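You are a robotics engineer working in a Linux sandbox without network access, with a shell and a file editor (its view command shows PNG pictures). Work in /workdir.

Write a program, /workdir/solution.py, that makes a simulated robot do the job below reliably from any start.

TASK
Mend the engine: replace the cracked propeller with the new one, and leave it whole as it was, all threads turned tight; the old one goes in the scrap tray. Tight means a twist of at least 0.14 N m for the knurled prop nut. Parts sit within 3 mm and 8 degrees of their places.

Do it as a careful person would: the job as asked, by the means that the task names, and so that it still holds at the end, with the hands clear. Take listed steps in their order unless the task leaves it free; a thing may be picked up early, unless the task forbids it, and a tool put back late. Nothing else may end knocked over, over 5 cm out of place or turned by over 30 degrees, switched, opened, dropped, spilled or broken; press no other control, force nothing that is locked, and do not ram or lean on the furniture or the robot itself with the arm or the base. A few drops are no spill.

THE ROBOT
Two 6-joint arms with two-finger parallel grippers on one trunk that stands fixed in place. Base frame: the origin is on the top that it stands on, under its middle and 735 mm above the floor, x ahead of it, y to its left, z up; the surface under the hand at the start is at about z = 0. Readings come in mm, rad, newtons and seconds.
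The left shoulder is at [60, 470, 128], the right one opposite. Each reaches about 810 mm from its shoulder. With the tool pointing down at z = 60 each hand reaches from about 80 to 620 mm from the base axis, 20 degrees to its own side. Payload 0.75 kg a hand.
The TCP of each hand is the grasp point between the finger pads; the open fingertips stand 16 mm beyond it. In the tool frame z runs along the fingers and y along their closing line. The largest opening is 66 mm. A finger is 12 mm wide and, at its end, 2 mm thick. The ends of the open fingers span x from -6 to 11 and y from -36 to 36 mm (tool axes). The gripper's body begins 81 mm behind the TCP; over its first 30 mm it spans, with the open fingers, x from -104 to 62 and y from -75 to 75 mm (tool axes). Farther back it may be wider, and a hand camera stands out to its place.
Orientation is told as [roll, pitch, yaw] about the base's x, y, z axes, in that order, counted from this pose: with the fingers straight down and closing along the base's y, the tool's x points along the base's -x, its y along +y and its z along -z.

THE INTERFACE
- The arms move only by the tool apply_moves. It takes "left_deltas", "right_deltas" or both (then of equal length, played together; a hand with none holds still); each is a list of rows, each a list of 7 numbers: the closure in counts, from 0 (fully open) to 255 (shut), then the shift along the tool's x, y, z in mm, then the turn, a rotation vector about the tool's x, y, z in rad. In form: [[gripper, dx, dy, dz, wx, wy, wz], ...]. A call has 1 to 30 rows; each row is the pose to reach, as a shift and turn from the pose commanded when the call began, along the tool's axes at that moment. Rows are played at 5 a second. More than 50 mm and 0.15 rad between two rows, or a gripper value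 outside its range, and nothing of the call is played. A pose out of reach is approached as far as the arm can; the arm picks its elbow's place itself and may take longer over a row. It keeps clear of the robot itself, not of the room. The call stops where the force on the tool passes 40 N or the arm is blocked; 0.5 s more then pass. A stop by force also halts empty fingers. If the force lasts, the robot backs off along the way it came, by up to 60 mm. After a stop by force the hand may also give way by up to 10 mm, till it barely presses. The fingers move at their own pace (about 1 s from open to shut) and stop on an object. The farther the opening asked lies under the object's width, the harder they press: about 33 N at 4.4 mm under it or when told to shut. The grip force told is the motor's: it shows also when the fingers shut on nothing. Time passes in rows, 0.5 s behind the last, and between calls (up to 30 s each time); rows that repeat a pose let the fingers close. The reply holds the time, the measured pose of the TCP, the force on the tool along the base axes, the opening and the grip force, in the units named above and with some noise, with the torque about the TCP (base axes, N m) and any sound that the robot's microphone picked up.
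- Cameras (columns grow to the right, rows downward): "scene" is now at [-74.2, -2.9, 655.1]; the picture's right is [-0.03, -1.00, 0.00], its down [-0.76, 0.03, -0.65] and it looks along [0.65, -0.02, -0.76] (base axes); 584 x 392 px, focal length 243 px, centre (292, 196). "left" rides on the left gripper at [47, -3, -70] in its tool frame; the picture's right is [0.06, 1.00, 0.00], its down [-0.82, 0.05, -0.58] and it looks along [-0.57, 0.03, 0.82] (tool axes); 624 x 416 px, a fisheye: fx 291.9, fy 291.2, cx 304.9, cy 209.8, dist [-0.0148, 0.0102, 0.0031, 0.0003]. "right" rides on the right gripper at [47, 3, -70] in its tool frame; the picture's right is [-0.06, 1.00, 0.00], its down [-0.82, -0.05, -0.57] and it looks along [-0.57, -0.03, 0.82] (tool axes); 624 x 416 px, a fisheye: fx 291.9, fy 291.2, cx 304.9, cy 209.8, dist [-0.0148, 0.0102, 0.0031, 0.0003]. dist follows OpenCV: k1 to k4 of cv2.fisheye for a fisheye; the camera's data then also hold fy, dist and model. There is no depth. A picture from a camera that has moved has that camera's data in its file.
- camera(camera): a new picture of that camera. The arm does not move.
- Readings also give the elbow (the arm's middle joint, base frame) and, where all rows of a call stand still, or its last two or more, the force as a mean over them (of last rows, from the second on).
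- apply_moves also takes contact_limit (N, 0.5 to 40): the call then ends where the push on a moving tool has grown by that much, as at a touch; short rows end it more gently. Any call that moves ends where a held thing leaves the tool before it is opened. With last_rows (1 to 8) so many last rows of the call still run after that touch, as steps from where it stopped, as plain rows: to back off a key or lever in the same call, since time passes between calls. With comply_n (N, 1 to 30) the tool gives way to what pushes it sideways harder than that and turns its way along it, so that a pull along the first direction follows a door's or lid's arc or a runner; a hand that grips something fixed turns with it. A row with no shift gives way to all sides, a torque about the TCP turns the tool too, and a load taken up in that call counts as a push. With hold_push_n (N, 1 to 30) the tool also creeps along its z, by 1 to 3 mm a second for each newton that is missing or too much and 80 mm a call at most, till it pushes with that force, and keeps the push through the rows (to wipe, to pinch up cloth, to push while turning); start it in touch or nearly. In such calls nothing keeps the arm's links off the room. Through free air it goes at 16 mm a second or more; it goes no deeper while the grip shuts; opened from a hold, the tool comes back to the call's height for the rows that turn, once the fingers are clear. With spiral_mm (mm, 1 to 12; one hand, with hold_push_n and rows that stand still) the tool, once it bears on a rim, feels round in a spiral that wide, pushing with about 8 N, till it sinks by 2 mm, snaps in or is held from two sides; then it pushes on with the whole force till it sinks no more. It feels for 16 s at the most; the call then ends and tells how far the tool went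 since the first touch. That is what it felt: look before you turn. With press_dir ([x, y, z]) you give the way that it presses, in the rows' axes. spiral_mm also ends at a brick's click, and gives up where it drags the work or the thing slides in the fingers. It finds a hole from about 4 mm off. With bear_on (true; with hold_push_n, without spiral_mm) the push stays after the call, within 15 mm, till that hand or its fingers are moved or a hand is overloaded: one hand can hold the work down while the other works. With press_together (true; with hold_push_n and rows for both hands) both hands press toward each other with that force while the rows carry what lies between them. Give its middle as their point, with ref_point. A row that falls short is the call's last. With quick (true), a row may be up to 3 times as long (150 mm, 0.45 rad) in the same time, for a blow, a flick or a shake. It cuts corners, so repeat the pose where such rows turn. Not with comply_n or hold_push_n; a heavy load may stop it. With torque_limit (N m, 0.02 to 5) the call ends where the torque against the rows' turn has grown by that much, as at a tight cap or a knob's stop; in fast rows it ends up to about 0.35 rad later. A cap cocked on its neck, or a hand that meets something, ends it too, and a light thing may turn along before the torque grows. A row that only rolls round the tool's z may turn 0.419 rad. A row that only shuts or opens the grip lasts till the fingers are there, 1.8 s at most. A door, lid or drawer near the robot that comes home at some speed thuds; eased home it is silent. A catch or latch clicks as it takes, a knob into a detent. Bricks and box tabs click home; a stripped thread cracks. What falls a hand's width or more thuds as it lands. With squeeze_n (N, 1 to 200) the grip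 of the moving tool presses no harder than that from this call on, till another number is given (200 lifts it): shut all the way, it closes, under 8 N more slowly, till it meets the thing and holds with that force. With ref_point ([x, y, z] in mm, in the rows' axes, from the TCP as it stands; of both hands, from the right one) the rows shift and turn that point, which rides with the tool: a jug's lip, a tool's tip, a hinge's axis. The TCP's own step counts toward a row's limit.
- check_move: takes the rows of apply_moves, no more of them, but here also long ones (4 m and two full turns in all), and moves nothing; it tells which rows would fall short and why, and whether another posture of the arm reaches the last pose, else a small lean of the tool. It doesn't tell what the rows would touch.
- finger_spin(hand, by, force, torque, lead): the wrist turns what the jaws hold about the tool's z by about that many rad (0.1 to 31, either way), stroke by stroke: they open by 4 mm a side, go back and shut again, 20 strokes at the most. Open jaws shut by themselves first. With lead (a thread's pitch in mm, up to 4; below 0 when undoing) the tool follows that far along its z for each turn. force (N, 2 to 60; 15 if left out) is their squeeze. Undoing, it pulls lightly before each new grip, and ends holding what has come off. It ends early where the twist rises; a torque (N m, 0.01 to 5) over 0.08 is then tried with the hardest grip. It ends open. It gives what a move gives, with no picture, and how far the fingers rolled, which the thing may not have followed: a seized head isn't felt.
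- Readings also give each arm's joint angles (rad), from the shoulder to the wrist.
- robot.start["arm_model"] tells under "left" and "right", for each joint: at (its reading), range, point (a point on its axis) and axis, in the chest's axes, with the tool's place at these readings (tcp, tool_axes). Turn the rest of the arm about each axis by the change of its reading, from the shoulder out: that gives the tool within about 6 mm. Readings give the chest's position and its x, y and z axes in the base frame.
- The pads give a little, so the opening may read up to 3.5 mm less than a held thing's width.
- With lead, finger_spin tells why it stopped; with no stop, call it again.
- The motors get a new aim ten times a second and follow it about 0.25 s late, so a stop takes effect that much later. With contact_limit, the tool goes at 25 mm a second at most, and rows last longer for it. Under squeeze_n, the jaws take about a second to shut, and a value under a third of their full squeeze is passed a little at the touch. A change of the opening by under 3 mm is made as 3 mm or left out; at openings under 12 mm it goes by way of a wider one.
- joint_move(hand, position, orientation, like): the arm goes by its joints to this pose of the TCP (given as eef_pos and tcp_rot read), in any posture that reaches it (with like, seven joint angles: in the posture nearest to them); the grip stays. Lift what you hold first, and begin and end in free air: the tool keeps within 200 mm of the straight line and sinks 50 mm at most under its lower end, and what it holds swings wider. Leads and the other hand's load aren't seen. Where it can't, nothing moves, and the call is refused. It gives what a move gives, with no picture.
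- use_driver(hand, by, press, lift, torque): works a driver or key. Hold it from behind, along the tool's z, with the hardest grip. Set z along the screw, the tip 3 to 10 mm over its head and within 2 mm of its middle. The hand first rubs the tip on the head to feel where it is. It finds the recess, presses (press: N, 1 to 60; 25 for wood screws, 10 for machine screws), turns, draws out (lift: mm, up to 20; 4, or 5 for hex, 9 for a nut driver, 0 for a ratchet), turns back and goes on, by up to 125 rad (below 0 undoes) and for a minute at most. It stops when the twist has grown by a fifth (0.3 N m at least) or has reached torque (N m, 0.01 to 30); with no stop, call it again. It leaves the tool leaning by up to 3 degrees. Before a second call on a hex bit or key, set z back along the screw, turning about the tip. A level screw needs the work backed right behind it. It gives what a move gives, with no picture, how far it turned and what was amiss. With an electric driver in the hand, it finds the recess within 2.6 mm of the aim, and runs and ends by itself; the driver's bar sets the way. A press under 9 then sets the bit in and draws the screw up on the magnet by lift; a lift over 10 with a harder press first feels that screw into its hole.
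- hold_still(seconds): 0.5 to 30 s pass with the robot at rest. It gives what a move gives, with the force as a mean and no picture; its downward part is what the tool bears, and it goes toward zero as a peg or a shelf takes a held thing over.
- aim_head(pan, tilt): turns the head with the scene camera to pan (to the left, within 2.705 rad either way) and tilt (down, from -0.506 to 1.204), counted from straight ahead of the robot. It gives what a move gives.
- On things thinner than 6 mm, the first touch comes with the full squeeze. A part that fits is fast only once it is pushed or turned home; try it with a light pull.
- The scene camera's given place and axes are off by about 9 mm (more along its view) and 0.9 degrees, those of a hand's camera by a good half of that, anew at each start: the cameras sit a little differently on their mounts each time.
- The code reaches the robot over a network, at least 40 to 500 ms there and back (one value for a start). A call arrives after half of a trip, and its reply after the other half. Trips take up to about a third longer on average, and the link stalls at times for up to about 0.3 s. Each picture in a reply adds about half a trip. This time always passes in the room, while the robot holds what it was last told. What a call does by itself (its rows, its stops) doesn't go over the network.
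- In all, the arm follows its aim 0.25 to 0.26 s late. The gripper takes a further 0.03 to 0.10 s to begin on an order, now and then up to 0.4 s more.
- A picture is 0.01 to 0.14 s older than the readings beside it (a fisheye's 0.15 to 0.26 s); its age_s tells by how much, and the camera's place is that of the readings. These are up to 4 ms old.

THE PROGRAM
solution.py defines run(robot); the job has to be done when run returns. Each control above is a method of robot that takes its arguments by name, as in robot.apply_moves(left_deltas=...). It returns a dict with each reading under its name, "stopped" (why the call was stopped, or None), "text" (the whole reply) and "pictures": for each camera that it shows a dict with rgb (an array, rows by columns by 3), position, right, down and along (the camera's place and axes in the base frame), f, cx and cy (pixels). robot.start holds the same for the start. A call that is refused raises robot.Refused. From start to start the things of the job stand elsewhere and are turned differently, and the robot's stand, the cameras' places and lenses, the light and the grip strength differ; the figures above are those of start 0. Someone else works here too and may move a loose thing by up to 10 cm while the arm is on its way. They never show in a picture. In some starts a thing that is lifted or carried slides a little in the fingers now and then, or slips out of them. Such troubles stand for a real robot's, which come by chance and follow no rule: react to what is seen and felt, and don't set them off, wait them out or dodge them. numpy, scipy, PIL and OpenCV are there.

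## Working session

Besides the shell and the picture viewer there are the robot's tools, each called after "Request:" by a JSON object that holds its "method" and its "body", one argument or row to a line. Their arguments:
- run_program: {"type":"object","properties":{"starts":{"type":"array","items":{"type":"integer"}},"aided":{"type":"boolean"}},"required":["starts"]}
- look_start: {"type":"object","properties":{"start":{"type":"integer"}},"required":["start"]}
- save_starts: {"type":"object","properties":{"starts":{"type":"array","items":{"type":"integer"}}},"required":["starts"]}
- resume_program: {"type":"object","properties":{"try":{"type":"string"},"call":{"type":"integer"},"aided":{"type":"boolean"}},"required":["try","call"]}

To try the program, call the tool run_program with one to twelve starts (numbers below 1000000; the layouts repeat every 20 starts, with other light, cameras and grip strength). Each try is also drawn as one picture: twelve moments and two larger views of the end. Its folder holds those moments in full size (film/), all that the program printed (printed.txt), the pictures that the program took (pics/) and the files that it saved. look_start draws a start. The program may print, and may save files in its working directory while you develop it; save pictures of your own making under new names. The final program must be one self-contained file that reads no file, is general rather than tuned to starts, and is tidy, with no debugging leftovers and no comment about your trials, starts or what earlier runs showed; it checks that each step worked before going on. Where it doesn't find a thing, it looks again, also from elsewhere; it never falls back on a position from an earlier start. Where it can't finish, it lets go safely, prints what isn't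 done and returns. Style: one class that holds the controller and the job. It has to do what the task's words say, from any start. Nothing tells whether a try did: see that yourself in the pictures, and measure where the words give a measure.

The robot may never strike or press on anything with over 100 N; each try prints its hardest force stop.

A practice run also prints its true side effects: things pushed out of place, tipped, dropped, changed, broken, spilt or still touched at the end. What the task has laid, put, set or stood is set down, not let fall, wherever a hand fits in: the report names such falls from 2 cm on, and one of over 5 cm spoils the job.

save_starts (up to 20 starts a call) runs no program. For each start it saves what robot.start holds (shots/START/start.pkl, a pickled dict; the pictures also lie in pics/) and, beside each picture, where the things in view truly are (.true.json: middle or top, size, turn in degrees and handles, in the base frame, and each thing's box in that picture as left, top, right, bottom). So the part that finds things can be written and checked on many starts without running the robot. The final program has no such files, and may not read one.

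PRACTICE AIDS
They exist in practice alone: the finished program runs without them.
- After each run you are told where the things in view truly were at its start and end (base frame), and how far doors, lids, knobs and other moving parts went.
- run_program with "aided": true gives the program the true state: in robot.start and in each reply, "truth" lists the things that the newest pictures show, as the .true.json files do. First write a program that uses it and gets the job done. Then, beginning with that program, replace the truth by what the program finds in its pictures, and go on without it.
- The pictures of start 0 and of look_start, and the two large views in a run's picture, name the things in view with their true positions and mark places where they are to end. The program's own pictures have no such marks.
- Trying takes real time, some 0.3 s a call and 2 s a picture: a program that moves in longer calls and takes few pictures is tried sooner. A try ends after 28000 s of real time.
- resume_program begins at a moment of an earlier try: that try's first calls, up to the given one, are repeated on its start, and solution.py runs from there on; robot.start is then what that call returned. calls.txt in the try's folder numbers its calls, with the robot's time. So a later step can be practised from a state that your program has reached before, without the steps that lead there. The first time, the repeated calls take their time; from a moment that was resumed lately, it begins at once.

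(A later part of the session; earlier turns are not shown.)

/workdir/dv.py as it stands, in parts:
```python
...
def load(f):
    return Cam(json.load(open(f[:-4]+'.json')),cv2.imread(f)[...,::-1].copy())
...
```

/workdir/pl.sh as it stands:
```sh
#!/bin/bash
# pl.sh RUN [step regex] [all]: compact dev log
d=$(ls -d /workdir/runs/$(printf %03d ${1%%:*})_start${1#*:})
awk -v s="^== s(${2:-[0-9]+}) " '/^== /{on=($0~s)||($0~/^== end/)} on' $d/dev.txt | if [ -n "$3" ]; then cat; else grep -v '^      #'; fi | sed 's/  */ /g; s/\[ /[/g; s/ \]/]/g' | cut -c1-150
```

```bash
cd /workdir && cat dev.py && ./pl.sh 45:221 9 all | grep -v 'stops so far' | sed -n 1,150p
```

```text
import re,sys,pickle,os,time,traceback
sys.path.insert(0,'/workdir')
from core import *
import core
np.set_printoptions(suppress=True,precision=1,linewidth=200)
OUT=[]
def say(*a): OUT.append(' '.join(str(x) for x in a))
def ps(p): return 'None' if p is None else '%s y%.1f'%(p[0],np.degrees(yaw_of(p)))
class Spy:
    def __init__(s,robot,n=0): s._r=robot; s.n=n; s.start=robot.start; s.Refused=robot.Refused; s.log=[]; s.B=None; s.last={}
    def __getattr__(s,k):
        f=getattr(s._r,k)
        def g(**a):
            o=f(**a); s.n+=1
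            s.log.append((s.n,k,a,{x:y for x,y in o.items() if x not in('pictures','truth')}))
            extra=[l for l in o['text'].split('\n') if not l.startswith(('left','right','chest','head','clock'))]
            try:
                if o.get('truth'): s.truth(o['truth'])
            except Exception as e: say('truth?',repr(e),str(o['truth'])[:200])
            if k!='camera' and (extra or o['stopped']): say('  !! #%d'%s.n,o['stopped'],extra)
            return o
        return g
    def truth(s,T):
        T=T['things'] if isinstance(T,dict) else T
        for t in T:
            if t['name']=='teal project board': s.B=np.array(t['centre'][:2]+[0])
        for t in T:
            if 'centre' in t and s.B is not None and not re.search('board|leaflet',t['name']):
                v=np.r_[t['centre'][:2]-s.B[:2],t['foot_top_z'][0],t['yaw']+90,t['tilt']]
                if t['name'] not in s.last or np.abs(v-s.last[t['name']]).max()>1.5:
                    s.last[t['name']]=v; say('  TRUE #%d'%s.n,t['name'],v)
class Dev(EngineJob):
    def __init__(s,robot,resume=None):
        s.first=0
        if resume:
            s.__dict__.update(pickle.load(open('/workdir/runs/'+resume+'.pkl','rb'))); s.robot=Spy(robot,s.ncall)
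        else: super().__init__(Spy(robot))
        s.views=[]
    def mark(s,name):
        s.ncall=s.robot.n
        pickle.dump({k:v for k,v in s.__dict__.items() if k not in('robot','views')},open(name+'.pkl','wb'))
    def steps(s):
        begun=set()
        def wrap(i,t,f):
            def g():
                if i not in begun:
                    begun.add(i); s.first=i; s.now={k:v for k,v in s.now.items() if k not in('pictures','truth')}; s.mark('s%d'%i); say('== s%d #%d t%.0f'%(i,s.robot.n,s.now['clock']),t)
                f()
            return g
        return [(t,wrap(i,t,f)) for i,(t,f) in enumerate(super().steps())][s.first:]
    def locate(s,hand,view):
        before=s.true_pose(hand)[0]; v=super().locate(hand,view)
        s.views.append(Record(**{k:x for k,x in vars(v).items() if k not in('masks','mat_layers')},hand=hand.name,n=s.robot.n,now={k:x for k,x in s.now.items() if k!='pictures'},
            holding=hand.holding and hand.holding.name,hold=hand.hold,stand=s.stand.pose))
        say(f'  view{len(s.views)-1} #{s.robot.n} {hand.name[0]} sure {v.sure} sur',v.tool[0]-before,'tool',v.tool[0])
        return v
    def see(s,part,view):
        r=super().see(part,view); say('   see',part.name,r,ps(part.pose),'| stand '+ps(s.stand.pose) if part.mounted else ''); return r
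    def see_held(s,hand,view):
        r=super().see_held(hand,view); p=s.held_pose(hand)
        say('   held',hand.hold[0],'world',ps(p),'tilt',np.degrees(p[1][:2,2]),'' if r else 'UNSEEN'); return r
    def send(s,hand,rows,**o):
        try: return super().send(hand,rows,**o)
        finally:
            p=s.true_pose(hand); h=p[0]+p[1]@hand.hold[0] if hand.holding else p[0]
            say('      #%d'%s.robot.n,hand.name[0],h,'cz%.0f'%(hand.command[0][2]-s.reading(hand)[0][2]),'Fz',s.now[hand.name+'_force'][2],'Tz',s.twist(hand),'op',s.opening(hand),o or '')
    def lower(s,*a,**k):
        r=super().lower(*a,**k); say('   lower',r,s.point_of(a[0],a[1]),'goal',a[2],'drag %.1f'%a[0].drag); return r
    def attempt(s,step):
        def g():
            try: step()
            except Setback as e: say('  SETBACK',e); raise
        super().attempt(g)
    def feel_for_shaft(s,hand):
        say('  FEEL'); super().feel_for_shaft(hand)
    def draw_up(s,hand,f,*a):
        r=super().draw_up(hand,f,*a); say('   draw_up',r,'friction',f); return r
    def go(s):
        t=time.time()
        try: s.run()
        except Exception: say(traceback.format_exc()); print(traceback.format_exc()[-600:])
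        finally:
            say('== end #%d t%.0f real %.0f'%(s.robot.n,s.now['clock'],time.time()-t))
            open('dev.txt','w').write('\n'.join(OUT)+'\n'); OUT.clear()
            pickle.dump(s.views,open('views.pkl','wb')); pickle.dump(s.robot.log,open('log.pkl','wb'))
== s9 #702 t1062 put the spinner cone on
 #703 r [-42.6 -4.3 185.8] cz4 Fz 3.3 Tz 0.02 op 66.0 
 #704 r [-73.6 -279.1 198.5] cz2 Fz 1.9 Tz -0.04 op 66.0 
 #705 r [-73.4 -278.5 140.7] cz-4 Fz 2.3 Tz 0.0 op 66.0 
 view69 #706 r sure True sur [0.1 0.3 0.6] tool [-73.3 -278.2 141.3]
 see spinner cone True [-79.6 -280.4 12.] y0.2 
 #707 r [-75.7 -278.2 139.] cz-2 Fz 1.7 Tz 0.02 op 66.0 
 #708 r [-77.6 -277.8 137.8] cz-2 Fz 0.9 Tz -0.01 op 66.0 
 #709 r [-79.1 -278.7 132.7] cz-4 Fz 2.9 Tz 0.0 op 66.0 
 #710 r [-79.9 -279.3 126.] cz-4 Fz 3.3 Tz -0.03 op 66.0 
 #711 r [-80.1 -279.6 118.5] cz-3 Fz 3.1 Tz 0.0 op 66.0 
 #712 r [-79. -278.3 111.8] cz-4 Fz 3.1 Tz -0.05 op 66.0 
 #713 r [-79.7 -278.7 105.7] cz-4 Fz 4.1 Tz -0.02 op 66.0 
 #714 r [-78.9 -278.5 98.4] cz-4 Fz 2.9 Tz -0.02 op 66.0 
 #715 r [-78.9 -277.6 91.8] cz-4 Fz 3.7 Tz -0.06 op 66.0 
 #716 r [-79.5 -278. 84.4] cz-4 Fz 3.1 Tz -0.05 op 66.0 
 #717 r [-78.9 -277.8 76.7] cz-3 Fz 2.9 Tz -0.04 op 66.0 
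 #718 r [-79.7 -278.5 70.7] cz-4 Fz 3.5 Tz -0.02 op 66.0 
 #719 r [-79.2 -278.3 63.3] cz-4 Fz 3.0 Tz -0.04 op 66.0 
 #720 r [-79.6 -278.6 57.3] cz-4 Fz 3.9 Tz 0.0 op 66.0 
 #721 r [-79.1 -278.7 52.4] cz-4 Fz 3.5 Tz -0.03 op 66.0 
 #722 r [-78.9 -278.4 49.3] cz-5 Fz 2.9 Tz 0.0 op 66.0 
 #723 r [-79.6 -278.9 46.3] cz-5 Fz 2.8 Tz -0.01 op 66.0 
 #724 r [-79. -278.2 43.8] cz-4 Fz 3.3 Tz 0.02 op 66.0 
 #725 r [-79.2 -278. 41.9] cz-5 Fz 4.0 Tz 0.02 op 66.0 
 #726 r [-79.5 -278.1 40.1] cz-5 Fz 3.4 Tz 0.02 op 66.0 
 #727 r [-80. -278. 37.3] cz-4 Fz 3.4 Tz 0.01 op 66.0 
 #728 r [-80.7 -278.4 35.6] cz-4 Fz 2.8 Tz -0.02 op 66.0 
 #729 r [-80.3 -278.2 33.5] cz-4 Fz 3.9 Tz -0.05 op 66.0 
 lower True [-80.2 -280.3 12.] goal [-79.6 -280.4 12.] drag 3.4
 view70 #730 r sure True sur [-0.3 0. -0.3] tool [-80.6 -278.2 33.2]
 see spinner cone True [-79.8 -280.4 12.] y0.2 
 #731 r [-80.2 -278.1 32.9] cz-4 Fz 7.3 Tz -0.11 op 51.6 
 #732 r [-81.1 -281.6 12.1] cz1 Fz -1.4 Tz 0.04 op 51.6 
 TRUE #733 spinner cone [-84. -283. 13. 1. 1.]
 #733 r [-83.6 -283.7 13.7] cz5 Fz -5.0 Tz 0.08 op 51.6 
 TRUE #734 spinner cone [-81. -281. 19. 0. 1.]
 #734 r [-80.8 -281.2 19.2] cz4 Fz -5.4 Tz 0.05 op 51.6 
 TRUE #735 spinner cone [-81. -280. 25. 1. 0.]
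 #735 r [-80.4 -280.1 25.] cz3 Fz -4.2 Tz 0.04 op 51.6 
 TRUE #736 spinner cone [-80. -280. 29. 1. 0.]
 #736 r [-80.2 -280.5 28.9] cz4 Fz -5.1 Tz 0.05 op 51.6 
 view71 #737 r sure True sur [0.1 0. 0.2] tool [-80.4 -278. 50.]
 held [0.7 0.6 23.3] world [-81. -278.8 26.6] y-0.6 tilt [0.2 1.9] 
 TRUE #738 spinner cone [-74. -282. 173. 2. 1.]
 #738 r [-75. -279.9 171.1] cz6 Fz -4.6 Tz 0.03 op 51.6 
 TRUE #739 spinner cone [-44. 18. 180. 3. 2.]
 #739 r [-44.1 21.1 179.3] cz-2 Fz 2.8 Tz -0.01 op 51.6 
 view72 #740 r sure True sur [-0.2 -0.5 -0.6] tool [-43.9 20.6 202.1]
 see engine True [-42.9 -4.4 12.] y0.3 
 TRUE #741 spinner cone [-40. -5. 169. 3. 1.]
 #741 r [-41.1 -3.8 167.4] cz9 Fz 3.4 Tz -0.02 op 51.6 
 TRUE #742 spinner cone [-40. -6. 164. 3. 1.]
 #742 r [-41.4 -3.7 161.9] cz9 Fz 4.7 Tz 0.0 op 51.6 
 TRUE #743 spinner cone [-42. -7. 161. 2. 2.]
 #743 r [-42.8 -4.5 158.7] cz9 Fz 2.4 Tz 0.05 op 51.6 
 TRUE #744 spinner cone [-42. -7. 157. 2. 2.]
 #744 r [-42.8 -4.5 155.3] cz9 Fz 2.1 Tz 0.0 op 51.6 
 TRUE #745 spinner cone [-42. -7. 155. 2. 1.]
 #745 r [-43.1 -4.8 152.7] cz9 Fz 2.8 Tz 0.0 op 51.6 
 #746 r [-42.8 -4.1 152.2] cz8 Fz 2.3 Tz 0.01 op 51.6 
 TRUE #747 spinner cone [-42. -7. 151. 2. 1.]
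 #747 r [-43.2 -4.7 148.8] cz9 Fz 2.6 Tz 0.01 op 54.1 
 TRUE #748 spinner cone [-42. -7. 149. 2. 1.]
 #748 r [-43. -4.5 147.] cz9 Fz 3.3 Tz 0.03 op 54.8 
 TRUE #749 spinner cone [-43. -7. 147. 2. 1.]
 #749 r [-43.4 -4.8 144.8] cz9 Fz 2.8 Tz 0.0 op 54.8 
 #750 r [-42.9 -4.2 144.9] cz7 Fz 2.5 Tz 0.01 op 54.8 
 TRUE #751 spinner cone [-42. -6. 144. 2. 2.]
 #751 r [-42.8 -4.4 142.4] cz7 Fz 2.5 Tz -0.01 op 54.8 
 lower True [-42.8 -4.4 142.4] goal [-42.9 -4.4 142.] drag 2.8
 view73 #752 r sure True sur [-0.1 -0.1 0.2] tool [-42.5 -4.4 165.9]
 held [2.1 -0. 21.2] world [-42.3 -5.9 144.6] y1.4 tilt [-0.4 -2.5] 
 TRUE #753 spinner cone [-42. -7. 146. 1. 1.]
 #753 r [-41.6 -7. 146.3] cz1 Fz -3.7 Tz 0.06 op 54.8 
 #754 r [-41.8 -5.9 144.4] cz-3 Fz -3.8 Tz 0.01 op 54.8 
 TRUE #755 spinner cone [-44. -4. 141. 1. 0.]
 #755 r [-43.8 -4.5 140.5] cz-4 Fz -2.7 Tz 0.0 op 54.8 
 TRUE #756 spinner cone [-43. -4. 138. 0. 0.]
 #756 r [-43.5 -4.3 138.3] cz-6 Fz 0.8 Tz -0.03 op 54.8 
 TRUE #757 spinner cone [-43. -4. 134. 0. 0.]
 #757 r [-43.3 -4.5 133.9] cz-5 Fz 1.3 Tz -0.01 op 54.8 
 TRUE #758 spinner cone [-43. -3. 132. 0. 0.]
 #758 r [-43.1 -3.8 132.3] cz-6 Fz 3.2 Tz -0.02 op 54.8 
 TRUE #759 spinner cone [-43. -3. 129. 1. 1.]
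 #759 r [-43.5 -3.9 128.9] cz-5 Fz 2.0 Tz -0.01 op 54.8 
 lower True [-43.5 -3.9 128.9] goal [-42.9 -4.4 128.] drag 2.5
 view74 #760 r sure True sur [0.1 -0.7 -0.6] tool [-43.4 -2.3 149.5]
 held [2.4 0.1 21.3] world [-43.4 -4.9 128.3] y0.4 tilt [0. 0.4] 
 TRUE #761 spinner cone [-43. -4. 126. 1. 1.]
 #761 r [-43.3 -5.6 125.5] cz-4 Fz 2.1 Tz -0.03 op 54.8 
 #762 r [-43.3 -5.3 124.6] cz-4 Fz -2.6 Tz 0.03 op 54.8 
 TRUE #763 spinner cone [-43. -3. 124. 1. 1.]
 #763 r [-43. -4.7 123.3] cz-3 Fz -2.0 Tz 0.05 op 54.8 
 TRUE #764 spinner cone [-42. -2. 121. 1. 1.]
 #764 r [-42.5 -3.1 120.5] cz-2 Fz 2.5 Tz 0.04 op 54.8 
 TRUE #765 spinner cone [-43. -2. 118. 1. 1.]
 #765 r [-42.9 -3.5 117.4] cz-1 Fz 3.2 Tz 0.0 op 54.8 
 TRUE #766 spinner cone [-43. -3. 113. 1. 1.]
 #766 r [-43.4 -4.8 112.6] cz2 Fz 0.9 Tz -0.01 op 54.8 
 TRUE #767 spinner cone [-44. -1. 111. 0. 1.]
 #767 r [-43.9 -3. 109.9] cz3 Fz 2.3 Tz -0.01 op 54.8 
 TRUE #768 spinner cone [-43. -2. 109. 0. 1.]
 #768 r [-43.8 -3.7 107.8] cz3 Fz 6.0 Tz -0.03 op 54.8 
 #769 r [-43.8 -3.6 107.8] cz1 Fz 6.6 Tz -0.03 op 54.8 
 #770 r [-43.8 -3.7 107.9] cz-1 Fz 7.0 Tz -0.03 op 54.8 
 lower False [-43.8 -3.7 107.9] goal [-42.9 -4.4 103.] drag 2.5
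 view75 #771 r sure True sur [0. 0.8 0.6] tool [-43.7 -0.4 129.7]
 held [3.8 -0.5 21.7] world [-43.2 -4.2 108.1] y-1.8 tilt [-0.9 3.2] 
 TRUE #772 spinner cone [-44. -1. 107. 1. 3.]
 #772 r [-43.2 -3.4 107.5] cz-4 Fz 8.3 Tz -0.12 op 54.8 
 #773 r [-43.5 -3.4 107.4] cz-7 Fz 10.9 Tz -0.11 op 54.8 
 #774 r [-43.3 -3.1 107.3] cz-10 Fz 10.3 Tz -0.14 op 54.8 
 #775 r [-42.9 -2.3 107.3] cz-13 Fz 12.9 Tz -0.12 op 54.8 
 #776 r [-42.9 -2.4 107.2] cz-16 Fz 11.0 Tz -0.11 op 54.8 
 #777 r [-43. -2.4 107.2] cz-19 Fz 15.5 Tz -0.13 op 54.8 
 #778 r [-42.9 -2.4 107.1] cz-21 Fz 13.4 Tz -0.12 op 54.8 
 TRUE #779 spinner cone [-43. 1. 105. 3. 4.]
 #779 r [-43. -2.3 106.2] cz-24 Fz 17.4 Tz -0.11 op 54.8 
 #780 r [-43. -2.3 105.9] cz-26 Fz 23.3 Tz -0.04 op 54.8 
 #781 r [-43. -2.3 105.8] cz-29 Fz 25.1 Tz 0.0 op 54.8 
 #782 r [-43.1 -2.2 105.8] cz-32 Fz 19.6 Tz 0.05 op 54.8 
 #783 r [-43.1 -2.1 105.5] cz-35 Fz 30.5 Tz 0.02 op 54.8 
 #784 r [-42.7 -1.9 104.8] cz-36 Fz 30.1 Tz 0.03 op 54.8 
 #785 r [-42.8 -1.8 101.2] cz-35 Fz 30.5 Tz -0.01 op 54.8 
 #786 r [-42.8 -1.8 100.8] cz-36 Fz 22.5 Tz 0.03 op 54.8 
 #787 r [-42.8 -1.7 100.8] cz-39 Fz 28.0 Tz 0.0 op 54.8 
 #788 r [-42.8 -1.8 100.7] cz-42 Fz 27.9 Tz -0.03 op 54.8 
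 #789 r [-42.9 -1.8 100.5] cz-45 Fz 29.4 Tz 0.04 op 54.8 
 #790 r [-42.9 -1.8 100.5] cz-48 Fz 30.3 Tz 0.0 op 54.8 
 TRUE #791 spinner cone [-43. 1. 107. 3. 4.]
 !! #791 stopped in row 2 (right hand): the force on the tool passed its limit at 40 N (the readings are from after the stop); the commanded pose is n
 #791 r [-42.7 -1.7 102.2] cz0 Fz -0.7 Tz 0.0 op 54.8 
 SETBACK the right arm was stopped: stopped in row 2 (right hand): the force on the tool passed its limit at 40 N (the readings are from after the sto
 TRUE #792 spinner cone [-43. 1. 111. 3. 4.]
 #792 r [-42.9 -2.1 106.6] cz1 Fz -2.7 Tz 0.01 op 54.8 
 TRUE #793 spinner cone [-43. 1. 115. 3. 4.]
 #793 r [-42.8 -1.8 110.7] cz2 Fz -1.5 Tz 0.02 op 54.8 
 TRUE #794 spinner cone [-44. 0. 118. 3. 5.]
 #794 r [-43.2 -2.3 113.8] cz4 Fz -2.4 Tz 0.01 op 54.8 
 TRUE #795 spinner cone [-44. 0. 122. 3. 5.]
 #795 r [-43.5 -2.8 118.] cz4 Fz -4.3 Tz 0.04 op 54.8 
 TRUE #796 spinner cone [-43. 1. 131. 3. 4.]
 #796 r [-42.7 -1.5 126.5] cz1 Fz -3.3 Tz -0.03 op 54.8 
 TRUE #797 spinner cone [-43. 2. 137. 3. 4.]
 #797 r [-42.3 -0.8 132.6] cz-0 Fz -1.1 Tz 0.02 op 54.8 
 TRUE #798 spinner cone [-43. 1. 140. 3. 4.]
 #798 r [-42.7 -1.3 135.5] cz2 Fz -3.5 Tz -0.03 op 54.8 
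 TRUE #799 spinner cone [-43. 1. 146. 3. 4.]
 #799 r [-42.9 -1.5 141.5] cz1 Fz -3.6 Tz -0.02 op 54.8 
```

```bash
cd /workdir && ./pl.sh 45:221 9 all | grep -v 'stops so far' | awk '/#80[4-9]|#8[1-6][0-9]|held|lower|SETB/' | sed -n 12,110p | cut -c1-110; ./pl.sh 45:221 1 all | grep -v 'stops so far' | sed -n 15,50p | cut -c1-110
```

```text
 TRUE #805 spinner cone [-42. -1. 166. 2. 5.]
 #805 r [-42.5 -4. 162.6] cz10 Fz 4.0 Tz 0.01 op 54.8 
 TRUE #806 spinner cone [-43. -1. 162. 2. 5.]
 #806 r [-43. -4.8 157.6] cz11 Fz 2.4 Tz 0.0 op 54.8 
 TRUE #807 spinner cone [-42. -1. 160. 3. 5.]
 #807 r [-42.4 -3.9 155.3] cz10 Fz 3.1 Tz -0.02 op 54.8 
 TRUE #808 spinner cone [-43. -2. 157. 3. 5.]
 #808 r [-42.8 -4.7 153.2] cz10 Fz 3.1 Tz -0.01 op 54.8 
 TRUE #809 spinner cone [-43. -1. 155. 3. 5.]
 #809 r [-42.5 -4.3 150.9] cz10 Fz 2.2 Tz 0.06 op 54.8 
 #810 r [-42.2 -4.2 150.2] cz9 Fz 3.4 Tz 0.0 op 54.8 
 TRUE #811 spinner cone [-42. -1. 153. 3. 5.]
 #811 r [-42.4 -3.9 148.8] cz8 Fz 3.2 Tz -0.01 op 54.8 
 TRUE #812 spinner cone [-43. -2. 149. 2. 5.]
 #812 r [-42.8 -4.7 144.7] cz11 Fz 2.9 Tz 0.01 op 54.8 
 TRUE #813 spinner cone [-43. -2. 147. 2. 5.]
 #813 r [-42.6 -4.6 143.1] cz10 Fz 2.8 Tz 0.0 op 54.8 
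 #814 r [-42.7 -4.8 141.6] cz10 Fz 0.4 Tz 0.01 op 54.8 
 lower True [-42.7 -4.8 141.6] goal [-42.7 -4.4 142.] drag 2.8
 view77 #815 r sure True sur [-0.1 0.1 -0.1] tool [-43. -2. 163.4]
 held [3.6 -0. 15.4] world [-43.2 -4.9 147.8] y1.3 tilt [0.5 2.3] 
 TRUE #816 spinner cone [-43. -2. 139. 2. 4.]
 #816 r [-42.6 -4.3 140.5] cz11 Fz 1.9 Tz 0.01 op 54.8 
 TRUE #817 spinner cone [-44. -2. 136. 2. 3.]
 #817 r [-44. -3.9 136.5] cz11 Fz 1.9 Tz 0.01 op 54.8 
 TRUE #818 spinner cone [-44. -1. 134. 1. 3.]
 #818 r [-43.6 -3.1 134.4] cz10 Fz 2.2 Tz 0.01 op 54.8 
 TRUE #819 spinner cone [-43. -2. 131. 1. 3.]
 #819 r [-43.2 -3.4 131.7] cz10 Fz 1.0 Tz 0.0 op 54.8 
 TRUE #820 spinner cone [-43. -3. 128. 1. 3.]
 #820 r [-42.5 -5. 129.3] cz10 Fz 1.3 Tz -0.03 op 54.8 
 #821 r [-42.7 -5. 128.] cz9 Fz 0.9 Tz 0.03 op 54.8 
 lower True [-42.7 -5. 128.] goal [-42.7 -4.4 128.] drag 2.5
 view78 #822 r sure True sur [-0. -0. -0.4] tool [-42.7 -2.8 143.4]
 held [3.8 -0. 15.4] world [-42.8 -5.2 127.7] y0.3 tilt [-0.3 1.8] 
 TRUE #823 spinner cone [-43. -2. 126. 1. 2.]
 #823 r [-43.1 -3.8 125.7] cz9 Fz 1.2 Tz 0.0 op 54.8 
 TRUE #824 spinner cone [-42. -3. 123. 1. 1.]
 #824 r [-42.9 -4.6 122.6] cz10 Fz 1.1 Tz -0.01 op 54.8 
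 #825 r [-42.5 -4.2 122.5] cz9 Fz 1.5 Tz -0.06 op 54.8 
 TRUE #826 spinner cone [-42. -3. 120. 1. 1.]
 #826 r [-42.7 -4.6 119.9] cz9 Fz 0.9 Tz 0.0 op 54.8 
 #827 r [-42.3 -4.1 119.6] cz7 Fz 1.5 Tz -0.03 op 54.8 
 TRUE #828 spinner cone [-42. -3. 117. 1. 1.]
 #828 r [-42.5 -4.7 117.1] cz8 Fz 0.6 Tz 0.02 op 54.8 
 TRUE #829 spinner cone [-42. -4. 115. 1. 1.]
 #829 r [-42.7 -4.9 115.3] cz8 Fz 0.6 Tz 0.0 op 54.8 
 #830 r [-42.5 -4.8 114.5] cz7 Fz 0.6 Tz -0.02 op 54.8 
 TRUE #831 spinner cone [-42. -4. 112. 1. 1.]
 #831 r [-42.7 -4.7 111.5] cz8 Fz 1.2 Tz 0.03 op 54.8 
 #832 r [-42.3 -4.3 111.6] cz5 Fz 1.0 Tz 0.0 op 54.8 
 #833 r [-42. -3.8 110.3] cz5 Fz 1.1 Tz -0.02 op 54.8 
 TRUE #834 spinner cone [-42. -3. 109. 1. 1.]
 #834 r [-42.3 -4.3 108.9] cz4 Fz 1.7 Tz -0.01 op 54.8 
 TRUE #835 spinner cone [-43. -4. 107. 1. 1.]
 #835 r [-42.8 -4.7 106.8] cz4 Fz 2.0 Tz 0.01 op 54.8 
 #836 r [-42.7 -4.5 106.4] cz3 Fz 2.8 Tz 0.02 op 54.8 
 #837 r [-42.6 -4.5 106.3] cz1 Fz 6.3 Tz -0.03 op 54.8 
 lower False [-42.6 -4.5 106.3] goal [-42.7 -4.4 103.] drag 2.5
 view79 #838 r sure True sur [0. 0.2 0.6] tool [-42.5 -2.4 122.7]
 held [4.3 0.1 15.4] world [-42.7 -4.7 106.9] y1.0 tilt [-0.2 0.6] 
 #839 r [-42.7 -4.6 106.9] cz-2 Fz 8.9 Tz 0.04 op 54.8 
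 #840 r [-42.8 -4.6 106.9] cz-5 Fz 11.3 Tz 0.07 op 54.8 
 #841 r [-42.7 -4.6 106.9] cz-8 Fz 13.7 Tz 0.11 op 54.8 
 #842 r [-42.7 -4.5 106.9] cz-11 Fz 15.1 Tz 0.14 op 54.8 
 #843 r [-42.7 -4.6 106.9] cz-14 Fz 13.7 Tz 0.17 op 54.9 
 #844 r [-42.7 -4.6 106.9] cz-17 Fz 17.8 Tz 0.2 op 54.9 
 #845 r [-42.7 -4.6 106.8] cz-20 Fz 19.1 Tz 0.23 op 54.9 
 #846 r [-42.7 -4.6 106.7] cz-23 Fz 19.5 Tz 0.13 op 54.9 
 #847 r [-42.4 -4.3 106.7] cz-26 Fz 20.5 Tz 0.1 op 54.9 
 #848 r [-42.4 -4.3 106.7] cz-29 Fz 28.7 Tz 0.22 op 54.9 
 #849 r [-42.4 -4.1 106.7] cz-32 Fz 33.3 Tz 0.28 op 54.9 
 #850 r [-42.3 -4. 106.7] cz-34 Fz 35.4 Tz 0.38 op 54.9 
 #851 r [-42.3 -4. 106.7] cz-35 Fz 35.1 Tz 0.37 op 54.9 
 #852 r [-42.3 -4. 106.8] cz-37 Fz 28.2 Tz 0.26 op 54.9 
 #853 r [-42.4 -3.9 106.6] cz-40 Fz 29.7 Tz 0.22 op 54.9 
 #854 r [-42.5 -4. 107.1] cz-43 Fz 5.2 Tz 0.09 op 54.8 
 #855 r [-42.4 -4.1 107.] cz-46 Fz 4.5 Tz 0.05 op 54.8 
 #856 r [-42.3 -4.1 107.] cz-49 Fz 6.2 Tz 0.08 op 54.8 
 #857 r [-42.3 -4. 107.] cz-52 Fz 16.0 Tz 0.19 op 54.9 
 #858 r [-42.2 -3.9 106.9] cz-55 Fz 17.7 Tz 0.22 op 54.9 
 SETBACK the cone does not snap on
 #859 r [-42.4 -4. 107.] cz-50 Fz 7.2 Tz 0.11 op 54.8 
 #860 r [-42.4 -3.9 107.1] cz-48 Fz 4.2 Tz 0.08 op 54.8 
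 #861 r [-42.4 -4. 107.1] cz-46 Fz 1.5 Tz 0.02 op 54.8 
 #862 r [-42.6 -4.6 108.] cz-42 Fz -1.1 Tz -0.01 op 54.8 
 TRUE #863 spinner cone [-43. -5. 109. 0. 0.]
 #863 r [-43.3 -5.2 109.2] cz-38 Fz -3.3 Tz 0.01 op 54.8 
 TRUE #864 spinner cone [-43. -5. 113. 1. 0.]
 #864 r [-43.7 -6.1 112.6] cz-37 Fz -3.5 Tz 0.02 op 54.8 
 TRUE #865 spinner cone [-43. -4. 116. 1. 0.]
 #865 r [-43.2 -5.2 115.9] cz-35 Fz -0.8 Tz 0.02 op 54.8 
 TRUE #866 spinner cone [-43. -4. 120. 1. 0.]
 #866 r [-42.9 -4.3 119.5] cz-34 Fz -3.9 Tz -0.02 op 54.8 
 TRUE #867 spinner cone [-43. -4. 125. 1. 0.]
 #867 r [-42.9 -4.5 124.7] cz-34 Fz -3.8 Tz -0.01 op 54.8 
 TRUE #868 spinner cone [-42. -3. 129. 1. 0.]
 #868 r [-42.9 -4. 129.1] cz-33 Fz -4.6 Tz 0.01 op 54.8 
 TRUE #869 spinner cone [-43. -4. 134. 1. 0.]
 #18 r [-39.1 1.8 139.7] cz8 Fz 2.3 Tz 0.03 op 66.0 
 TRUE #19 drone prop [-74. 729. 215. 83. 0.]
 #19 r [-39.3 1.6 137.4] cz8 Fz 1.6 Tz -0.02 op 66.0 
 #20 r [-39.6 1.2 133.9] cz10 Fz 1.2 Tz -0.01 op 66.0 
 #21 r [-39.6 1.2 132.6] cz9 Fz 2.3 Tz 0.0 op 66.0 
 #22 r [-39.4 1.9 132.7] cz7 Fz 1.3 Tz 0.01 op 66.0 
 #23 r [-39.2 1.9 130.8] cz7 Fz 2.1 Tz -0.01 op 66.0 
 #24 r [-39.4 1.9 129.3] cz7 Fz 1.9 Tz -0.05 op 66.0 
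 #25 r [-40.3 1.6 126.4] cz7 Fz 1.4 Tz 0.01 op 66.0 
 lower True [-40.4 -0.4 104.9] goal [-39.9 -0.3 105.5] drag 2.5
 #26 r [-39.7 1.7 126.] cz8 Fz -0.1 Tz 0.01 op 54.8 
 TRUE #27 spinner cone [-42. -1. 110. 0. 0.]
 !! #27 None ['heard: pop']
 #27 r [-41.3 -1.3 109.5] cz9 Fz -4.7 Tz 0.02 op 54.8 
 TRUE #28 spinner cone [-42. 0. 115. 0. 0.]
 #28 r [-42.2 -0.9 114.3] cz9 Fz -3.2 Tz 0.0 op 54.8 
 TRUE #29 spinner cone [-42. 1. 123. 0. 0.]
 #29 r [-41.6 0.1 122.1] cz6 Fz -3.6 Tz -0.04 op 54.8 
 TRUE #30 spinner cone [-42. 0. 126. 0. 0.]
 #30 r [-41.9 -0.5 125.7] cz8 Fz -4.1 Tz 0.03 op 54.8 
 TRUE #31 spinner cone [-42. 0. 132. 0. 0.]
 #31 r [-42.2 -0.7 131.8] cz6 Fz -2.6 Tz -0.01 op 54.8 
 TRUE #32 spinner cone [-42. 1. 141. 0. 1.]
 #32 r [-42.1 0.3 141.] cz2 Fz -0.3 Tz -0.03 op 54.8 
 TRUE #33 spinner cone [-42. -1. 147. 0. 0.]
 #33 r [-42.3 -1.3 146.8] cz1 Fz -4.5 Tz 0.0 op 54.8 
 TRUE #34 spinner cone [-42. -1. 155. 0. 1.]
 #34 r [-41.8 -0.9 154.4] cz-1 Fz -3.5 Tz 0.0 op 54.8 
 TRUE #35 spinner cone [-42. -1. 180. 1. 1.]
 #35 r [-41.9 -0.9 179.8] cz-0 Fz -5.2 Tz 0.01 op 54.8 
 TRUE #36 spinner cone [-79. -280. 178. 5. 0.]
 #36 r [-79.9 -279.5 177.8] cz2 Fz 2.4 Tz -0.02 op 54.5 
 TRUE #37 spinner cone [-79. -280. 54. 5. 1.]
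 #37 r [-79.1 -279.5 53.4] cz-1 Fz 1.9 Tz -0.04 op 54.5 
 TRUE #38 prop washer [-40. -1. 121. 0. 0.]
 TRUE #38 knurled prop nut [-40. -1. 126. 0. 0.]
```

```bash
cd /workdir && cat > snaps.py <<'X'
import glob,re,sys
for d in sorted(glob.glob('runs/0[34]*_start*')):
    try: t=open(d+'/dev.txt').read()
    except: continue
    if '== s9' not in t: continue
    s=t.split('== s9')[1]
    L=s.split('\n')
    for i,l in enumerate(L):
        if '!!' in l and 'snap' in l:
            prev=[x for x in L[:i] if re.match(r'\s+#\d+',x)][-3:]
            ops=[float(re.search(r'op ([\d.]+)',x).group(1)) for x in L[:i] if re.match(r'\s+#\d+',x)]
            held=[x for x in L[:i] if 'held' in x][-1]
            g=[o for o in ops if o<60]
            print(d[5:],'Fz',[re.search(r'Fz (\S+)',x).group(1) for x in prev],re.search(r'cz(\S+)',prev[-1]).group(1),'op',g[0],g[-1],' '.join(held.split())[:90])
            break
    else: print(d[5:],'NO SNAP')
X
python3 snaps.py | tail -70
```

```text
033_start100 NO SNAP
033_start101 NO SNAP
033_start102 NO SNAPTraceback (most recent call last):
  File "/workdir/snaps.py", line 11, in <module>
    ops=[float(re.search(r'op ([\d.]+)',x).group(1)) for x in L[:i] if re.match(r'\s+#\d+',x)]
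               ^^^^^^^^^^^^^^^^^^^^^^^^^^^^^^^^^
AttributeError: 'NoneType' object has no attribute 'group'
```

```bash
cd /workdir && cat > snaps.py <<'X'
import glob,re,sys
for d in sorted(glob.glob('runs/0[34]*_start*')):
    try: t=open(d+'/dev.txt').read()
    except: continue
    if '== s9' not in t: continue
    s=t.split('== s9')[1]
    L=s.split('\n')
    for i,l in enumerate(L):
        if '!!' in l and 'snap' in l:
            mv=[x for x in L[:i] if re.match(r'\s+#\d+',x) and ' op ' in x]
            if not mv: break
            prev=mv[-3:]
            ops=[float(re.search(r'op ([\d.]+)',x).group(1)) for x in mv]
            held=[x for x in L[:i] if 'held' in x][-1]
            g=[o for o in ops if o<60]
            pop=''
            if '== s1' in t:
                M=t.split('== s1 ')[1].split('== s2')[0].split('\n')
                for j,m in enumerate(M):
                    if 'pop' in m:
                        pop=min(float(re.search(r'Fz (\S+)',x).group(1)) for x in M[max(0,j-6):j+2] if ' op ' in x)
            print(d[5:].replace('start',''),'pop',pop,'Fz',' '.join(re.search(r'Fz (\S+)',x).group(1) for x in prev),'cz',re.search(r'cz(\S+)',prev[-1]).group(1),'op',g[0],' '.join(held.split())[5:90].replace('[ ','[').replace(' ]',']'))
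            break
    else: print(d[5:],'NO SNAP')
X
python3 snaps.py | tail -60; python3 - <<'X'
import pickle
L=pickle.load(open('/workdir/runs/045_start221/log.pkl','rb'))
for n,k,a,o in L:
    if n in (853,854,855): print(n,o['text'][:900].replace('\n',' | '))
X
```

```text
033_start100 NO SNAP
033_start101 NO SNAP
033_start102 NO SNAP
033_107 pop -18.2 Fz 20.6 22.1 28.7 cz -34 op 51.8 [2.2 0.2 21.1] world [-43.9 -7.1 106.6] y-1.2 tilt [0.3 1.]
033_start120 NO SNAP
034_202 pop -11.0 Fz 15.7 17.2 19.7 cz -18 op 51.0 [1. 0.3 22.3] world [-41.4 -1.8 106.9] y1.9 tilt [0.1 0.9]
034_203 pop -13.5 Fz 10.8 16.7 21.8 cz -22 op 51.7 [1.7 0. 21.4] world [-43.4 -5.1 107.] y-0.4 tilt [-0.4 -0.3]
034_204 pop -3.6 Fz 5.7 9.2 17.2 cz -16 op 51.8 [0.7 0.1 22.3] world [-42.8 -4.7 106.9] y-1.2 tilt [-0.4 -0.3]
034_205 pop -10.8 Fz 21.0 18.7 19.6 cz -29 op 51.8 [2.2 0.4 20.6] world [-43.8 -6. 106.9] y8.4 tilt [0.1 0.3]
034_206 pop -10.6 Fz 17.2 19.7 17.1 cz -23 op 51.5 [1.5 0.5 22.2] world [-43.7 -6.1 106.7] y-0.3 tilt [0.5 1.1]
034_207 pop -14.3 Fz 16.4 20.2 26.1 cz -29 op 51.2 [2.6 0.1 20.3] world [-43.4 -5.2 107.1] y0.2 tilt [-0.2 -0.5]
034_208 pop -11.9 Fz 17.9 19.9 21.7 cz -23 op 51.9 [1.3 0.4 20.7] world [-42. -4.2 106.8] y1.0 tilt [0.4 1.1]
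034_209 pop -10.6 Fz 17.3 17.8 19.7 cz -20 op 51.9 [2. 0.3 21.1] world [-43.1 -4.3 106.6] y0.3 tilt [0.3 1.3]
034_210 pop -7.9 Fz 9.5 11.6 12.7 cz -11 op 51.2 [1.8 0.3 20.1] world [-44.7 -6.3 106.8] y-1.6 tilt [-0. 0.6]
034_211 pop -11.8 Fz 16.6 18.9 21.6 cz -19 op 51.8 [3.5 0.7 21.2] world [-44.2 -7.3 106.8] y-0.8 tilt [0.4 1.3]
034_212 pop -17.0 Fz 17.5 20.0 21.2 cz -19 op 51.7 [2.3 0.5 21.1] world [-43.9 -6.3 106.7] y0.4 tilt [0.4 1.1]
034_213 pop -3.6 Fz 13.9 13.6 17.2 cz -16 op 51.0 [1.6 0.4 20.9] world [-43.5 -8. 106.9] y-0.2 tilt [0.4 0.3]
038_302 pop -9.1 Fz 8.9 14.3 17.2 cz -13 op 51.1 [1. 0.5 20.5] world [-44. -6. 106.8] y0.9 tilt [0.9 1.2]
038_305 pop -5.2 Fz 11.4 12.5 13.8 cz -12 op 51.5 [1.8 0.2 20.9] world [-42.9 -3.9 106.5] y-1.8 tilt [0.1 1.5]
038_306 pop -9.3 Fz 13.0 14.0 15.9 cz -15 op 51.5 [1.5 0.3 20.6] world [-45.1 -10.9 106.8] y-4.3 tilt [-0. 0.7]
044_214 pop -2.6 Fz 2.4 3.1 7.3 cz -8 op 52.0 [3. -0. 18.1] world [-42.1 -2.7 128.2] y-1.2 tilt [-0.3 -0.8]
044_215 pop -11.2 Fz 9.5 15.7 18.0 cz -15 op 52.1 [3.2 0.3 19.] world [-42.4 -2.1 106.6] y-0.7 tilt [0.5 0.9]
044_216 pop -17.3 Fz 17.6 23.9 22.7 cz -32 op 51.4 [3. 0.3 19.3] world [-43.6 -6.9 106.8] y-1.5 tilt [0.2 -0.3]
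045_216 pop -16.3 Fz 17.9 18.8 22.8 cz -30 op 51.2 [2.3 0.2 21.9] world [-45. -10.4 106.8] y-1.0 tilt [-0.2 0.]
045_217 pop -14.4 Fz 17.0 19.5 18.2 cz -20 op 51.8 [2.7 0.5 22.4] world [-45. -6.9 106.7] y1.5 tilt [0.8 1.2]
045_218 pop -21.9 Fz 20.5 20.5 25.5 cz -35 op 51.5 [2.3 -0. 21.3] world [-39.9 -1.9 106.9] y-2.2 tilt [0.4 0.3]
045_219 pop -20.1 Fz 21.3 20.2 21.7 cz -34 op 50.8 [2.2 0.3 21.5] world [-43. -3.4 106.9] y0.6 tilt [0.4 0.1]
045_220 pop -19.4 Fz 20.5 20.5 26.0 cz -33 op 51.0 [2.5 0.5 21.4] world [-42.3 -5.3 107.1] y-0.2 tilt [0.7 0.7]
045_start221 NO SNAP
045_222 pop -18.7 Fz 17.1 20.5 20.9 cz -21 op 51.8 [1.7 0.2 20.5] world [-42.6 -5.6 106.8] y-0.2 tilt [-0. 0.5]
045_223 pop -16.0 Fz 20.3 19.2 18.4 cz -27 op 52.2 [2.6 0.3 21.6] world [-43.4 -6.9 106.7] y-1.3 tilt [0.2 0.2]
045_224 pop -4.2 Fz 19.9 23.0 17.0 cz -27 op 51.1 [1.4 0.3 21.] world [-42. -2.9 106.7] y1.1 tilt [0. 1.1]
045_225 pop -3.5 Fz 13.3 14.9 15.0 cz -15 op 51.6 [1.7 0.3 21.7] world [-43.3 -7. 106.6] y-1.3 tilt [0.5 1.3]
045_226 pop -3.9 Fz 13.5 15.4 17.2 cz -17 op 51.8 [2. 0.4 21.1] world [-44.8 -8.2 106.7] y-1.9 tilt [0.7 1.3]
045_227 pop -4.6 Fz 19.8 23.9 23.4 cz -31 op 51.0 [2.6 0.4 21.3] world [-43.2 -7.1 107.1] y0.7 tilt [0.6 0.8]
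853 clock: 1259.0 | left_eef_pos: [323.8, 270.5, 241.8] | left_tcp_rot: [0.087, -0.04, 1.607] | left_force: [-0.2, -0.3, 0.0] | left_ft_torque: [-0.02, 0.03, -0.02] | left_opening: 31.8 | left_grip_force: 0.1 | left_joint angles: [0.634, -0.033, 0.0, 1.569, 0.024, 1.7, 2.243] | left_elbow: [100.0, 441.0, 429.9] | right_eef_pos: [325.0, -13.7, 121.9] | right_tcp_rot: [-0.066, -0.141, 1.676] | right_force: [-12.3, -23.4, 29.7] | right_ft_torque: [-0.21, 0.59, 0.22] | right_opening: 54.9 | right_grip_force: 32.8 | right_joint angles: [1.033, 0.515, 0.0, 1.19, 0.031, 1.283, -0.646] | right_elbow: [162.0, -298.1, 360.0] | right joints allow a turn about the tool's z of: [3.665, -2.443] | chest position: [0.1, 0.1, 128.1] | chest axes: [[1.0, 0.0, 0.0003], [0.0, 1.0, 0.0], [-0.0003, 0.0, 1.0]] | head pan, tilt: [-0.026, 0.838] | stops so far: 1, the hardest at 40 N
854 clock: 1260.8 | left_eef_pos: [323.8, 270.5, 241.8] | left_tcp_rot: [0.087, -0.04, 1.607] | left_force: [-0.3, -0.3, -0.6] | left_ft_torque: [0.02, -0.03, -0.01] | left_opening: 31.8 | left_grip_force: 0.0 | left_joint angles: [0.634, -0.033, 0.0, 1.569, 0.024, 1.7, 2.243] | left_elbow: [100.0, 441.0, 429.9] | right_eef_pos: [324.9, -13.8, 122.4] | right_tcp_rot: [-0.066, -0.141, 1.677] | right_force: [2.1, 3.0, 5.2] | right_ft_torque: [-0.29, 0.2, 0.09] | right_opening: 54.8 | right_grip_force: 33.4 | right_joint angles: [1.033, 0.515, 0.0, 1.189, 0.031, 1.285, -0.646] | right_elbow: [162.0, -298.1, 360.0] | right joints allow a turn about the tool's z of: [3.665, -2.269] | chest position: [0.1, 0.1, 128.1] | chest axes: [[1.0, 0.0, 0.0], [0.0, 1.0, 0.0], [0.0, 0.0, 1.0]] | head pan, tilt: [-0.026, 0.838] | stops so far: 1, the hardest at 40 N
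855 clock: 1262.0 | left_eef_pos: [323.8, 270.5, 241.8] | left_tcp_rot: [0.087, -0.04, 1.607] | left_force: [-0.5, 0.7, 0.2] | left_ft_torque: [0.0, 0.02, 0.02] | left_opening: 31.8 | left_grip_force: 0.1 | left_joint angles: [0.634, -0.033, 0.0, 1.569, 0.024, 1.7, 2.243] | left_elbow: [100.0, 441.0, 429.9] | right_eef_pos: [324.9, -13.9, 122.3] | right_tcp_rot: [-0.068, -0.14, 1.67] | right_force: [-1.7, -3.8, 4.5] | right_ft_torque: [0.13, 0.18, 0.05] | right_opening: 54.8 | right_grip_force: 32.6 | right_joint angles: [1.033, 0.515, 0.0, 1.189, 0.03, 1.286, -0.639] | right_elbow: [162.0, -298.1, 360.0] | right joints allow a turn about the tool's z of: [3.665, -2.269] | chest position: [0.1, 0.1, 128.1] | chest axes: [[1.0, 0.0, 0.0001], [0.0, 1.0, 0.0], [-0.0001, 0.0, 1.0]] | head pan, tilt: [-0.026, 0.838] | stops so far: 1, the hardest at 40 N
```

```bash
cd /workdir; python3 - <<'X'
import pickle,glob,numpy as np
for d in sorted(glob.glob('runs/0[34][45]_start*')):
    try: L=pickle.load(open(d+'/log.pkl','rb'))
    except: continue
    g=[o['right_grip_force'] for n,k,a,o in L if o.get('right_grip_force',0)>15]
    for i,(n,k,a,o) in enumerate(L):
        if 'snap' in o['text']:
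            print(d[5:],'grip %.1f'%np.median(g),[L[j][3]['right_force'] for j in (i-2,i-1)],[l for l in o['text'].split('\n') if 'heard' in l]); break
X
```

```text
034_start202 grip 33.0 [[0.1, 0.3, 17.2], [-0.9, -1.0, 19.7]] ['heard: snap']
034_start203 grip 33.0 [[-3.0, -3.9, 16.7], [-2.6, -2.6, 21.8]] ['heard: snap']Traceback (most recent call last):
  File "<stdin>", line 8, in <module>
KeyError: 'right_force'
```

```bash
cd /workdir && ./pl.sh 45:219 '1|9' all | grep -E 'TRUE.*cone|held|see|SETB|==' | awk 'NR<8 || /held|see|SETB|==/ {print; next} {c++; if (c%9==0) print}' | cut -c1-110; echo; ./pl.sh 45:218 9 | grep -v TRUE | cut -c1-120
```

```text
== s1 #5 t7 take the spinner cone off
 see spinner cone True [-40. -0.4 105.4] y0.5 | stand [-40.1 -0.6 12.] y0.5
 TRUE #27 spinner cone [-42. -3. 106. 0. 0.]
 TRUE #28 spinner cone [-41. -1. 112. 7. 0.]
 TRUE #29 spinner cone [-40. 1. 117. 7. 1.]
 TRUE #30 spinner cone [-41. 0. 121. 7. 1.]
 TRUE #31 spinner cone [-41. 0. 127. 7. 1.]
 held [2.2 0.1 22.2] world [-78.9 -276.4 56.1] y6.4 tilt [-0.4 -2.6] 
 TRUE #41 spinner cone [-80. -280. 36. 4. 1.]
 see spinner cone True [-79.3 -279.6 12.] y-0.2 
== s9 #686 t976 put the spinner cone on
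 see spinner cone True [-110.3 -232.9 12.] y-0.2 
 see spinner cone True [-109.7 -232.9 12.] y-0.2 
 see spinner cone True [-110. -232.5 12.] y-0.2 
 TRUE #722 spinner cone [-114. -235. 13. 3. 1.]
 held [2.8 -2.3 23.2] world [-113.9 -232.1 26.9] y-1.0 tilt [2.8 -3.5] 
 see engine True [-43. -3.6 12.] y-0.5 
 TRUE #732 spinner cone [-42. -4. 162. 188. 4.]
 held [2. 0. 21.5] world [-45.1 -4.5 141.6] y6.2 tilt [2.8 -4.1] 
 TRUE #744 spinner cone [-44. -7. 141. 184. 2.]
 held [1.9 0.1 21.5] world [-43.3 -3.5 125.] y-0.2 tilt [0.2 0.] 
 TRUE #755 spinner cone [-43. -3. 118. 181. 1.]
 held [2.2 0.3 21.5] world [-43. -3.4 106.9] y0.6 tilt [0.4 0.1] 
 see spinner cone True [-42.7 -3.4 105.6] y0.1 | stand [-42.7 -3.4 12.] y0.1
== end #799 t1128 real 1849

== s9 #740 t1016 put the spinner cone on
 view72 #744 r sure True sur [-0.8 -0.5 -0.2] tool [-72.7 -278.5 140.2]
 see spinner cone True [-79.4 -279.4 12.] y0.1 
 lower True [-80.1 -279.7 11.5] goal [-79.4 -279.4 12.] drag 3.4
 view73 #768 r sure True sur [-0.2 -0.1 0.1] tool [-80.2 -277.7 33.1]
 see spinner cone True [-79.6 -279.5 12.] y0.1 
 view74 #775 r sure True sur [0. 0. -0.] tool [-80.5 -277.2 49.5]
 held [0.3 0.3 23.9] world [-80.9 -277.5 25.6] y3.4 tilt [-0. 1.9] 
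 view75 #778 r sure False sur [0. 0. 0.] tool [-39.4 16.9 204.1]
 see engine False [-39.2 -1.8 12.] y-1.4 
 view76 #779 r sure True sur [1.2 2.3 3.6] tool [-38.1 19.2 207.7]
 see engine True [-39.7 -1.9 12.] y-1.7 
 view77 #781 r sure False sur [0. 0. 0.] tool [-39. 17.8 188.4]
 see engine False [-39.7 -1.9 12.] y-1.7 
 view78 #782 r sure False sur [0. 0. 0.] tool [-39. 17.8 188.4]
 see engine False [-39.7 -1.9 12.] y-1.7 
 view79 #784 r sure True sur [-1.3 -1.5 -3.2] tool [-39.7 -53.8 209.8]
 see engine False [-39.7 -1.9 12.] y-1.7 
 view80 #786 r sure True sur [0.6 -0.2 0.2] tool [-25.3 -135.9 241.]
 see engine False [-39.7 -1.9 12.] y-1.7 
 view81 #788 r sure True sur [-0.4 0.4 -0.3] tool [63. -205. 245.6]
 see engine False [-39.7 -1.9 12.] y-1.7 
 view82 #790 r sure True sur [-0.2 0.2 0.4] tool [-62.9 -267.9 243.5]
 see engine False [-39.7 -1.9 12.] y-1.7 
 view83 #792 r sure True sur [-0.1 0.5 -0.2] tool [-38.8 -109.2 245.5]
 see engine True [-39.7 -1.7 12.] y-1.4 
 view84 #794 r sure True sur [0.2 -1. -0.7] tool [-38.9 16.3 206.]
 see engine True [-39.8 -1.7 12.] y-2.2 
 lower True [-40.1 -1.6 141.2] goal [-39.8 -1.7 142.] drag 4.1
 view85 #807 r sure True sur [0.1 -0.2 0.2] tool [-39.5 -2.4 165.4]
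 held [1.9 -0.1 21.1] world [-39.6 -3.5 144.3] y-5.0 tilt [-0.2 -1.7] 
 lower True [-39.5 -0.9 127.6] goal [-39.8 -1.7 128.] drag 3.8
 view86 #816 r sure True sur [-0.2 0.3 -0.2] tool [-39.7 1. 148.5]
 held [2.2 -0. 21.3] world [-39.8 -0.9 127.2] y-1.4 tilt [-0.2 0.3] 
 lower False [-40.1 -1.7 106.7] goal [-39.8 -1.7 103.] drag 3.0
 view87 #826 r sure True sur [0.2 -0.2 0.3] tool [-39.6 0. 128.3]
 held [2.3 -0. 21.3] world [-39.9 -1.9 106.9] y-2.2 tilt [0.4 0.3] 
 !! #838 None ['heard: snap']
 view88 #863 r sure True sur [-0. 0.1 -0.3] tool [-40.4 -1.4 198.8]
 see spinner cone True [-39.6 -1.5 105.6] y-1.9 | stand [-39.6 -1.6 12.] y-1.9
== end #864 t1167 real 1946
```

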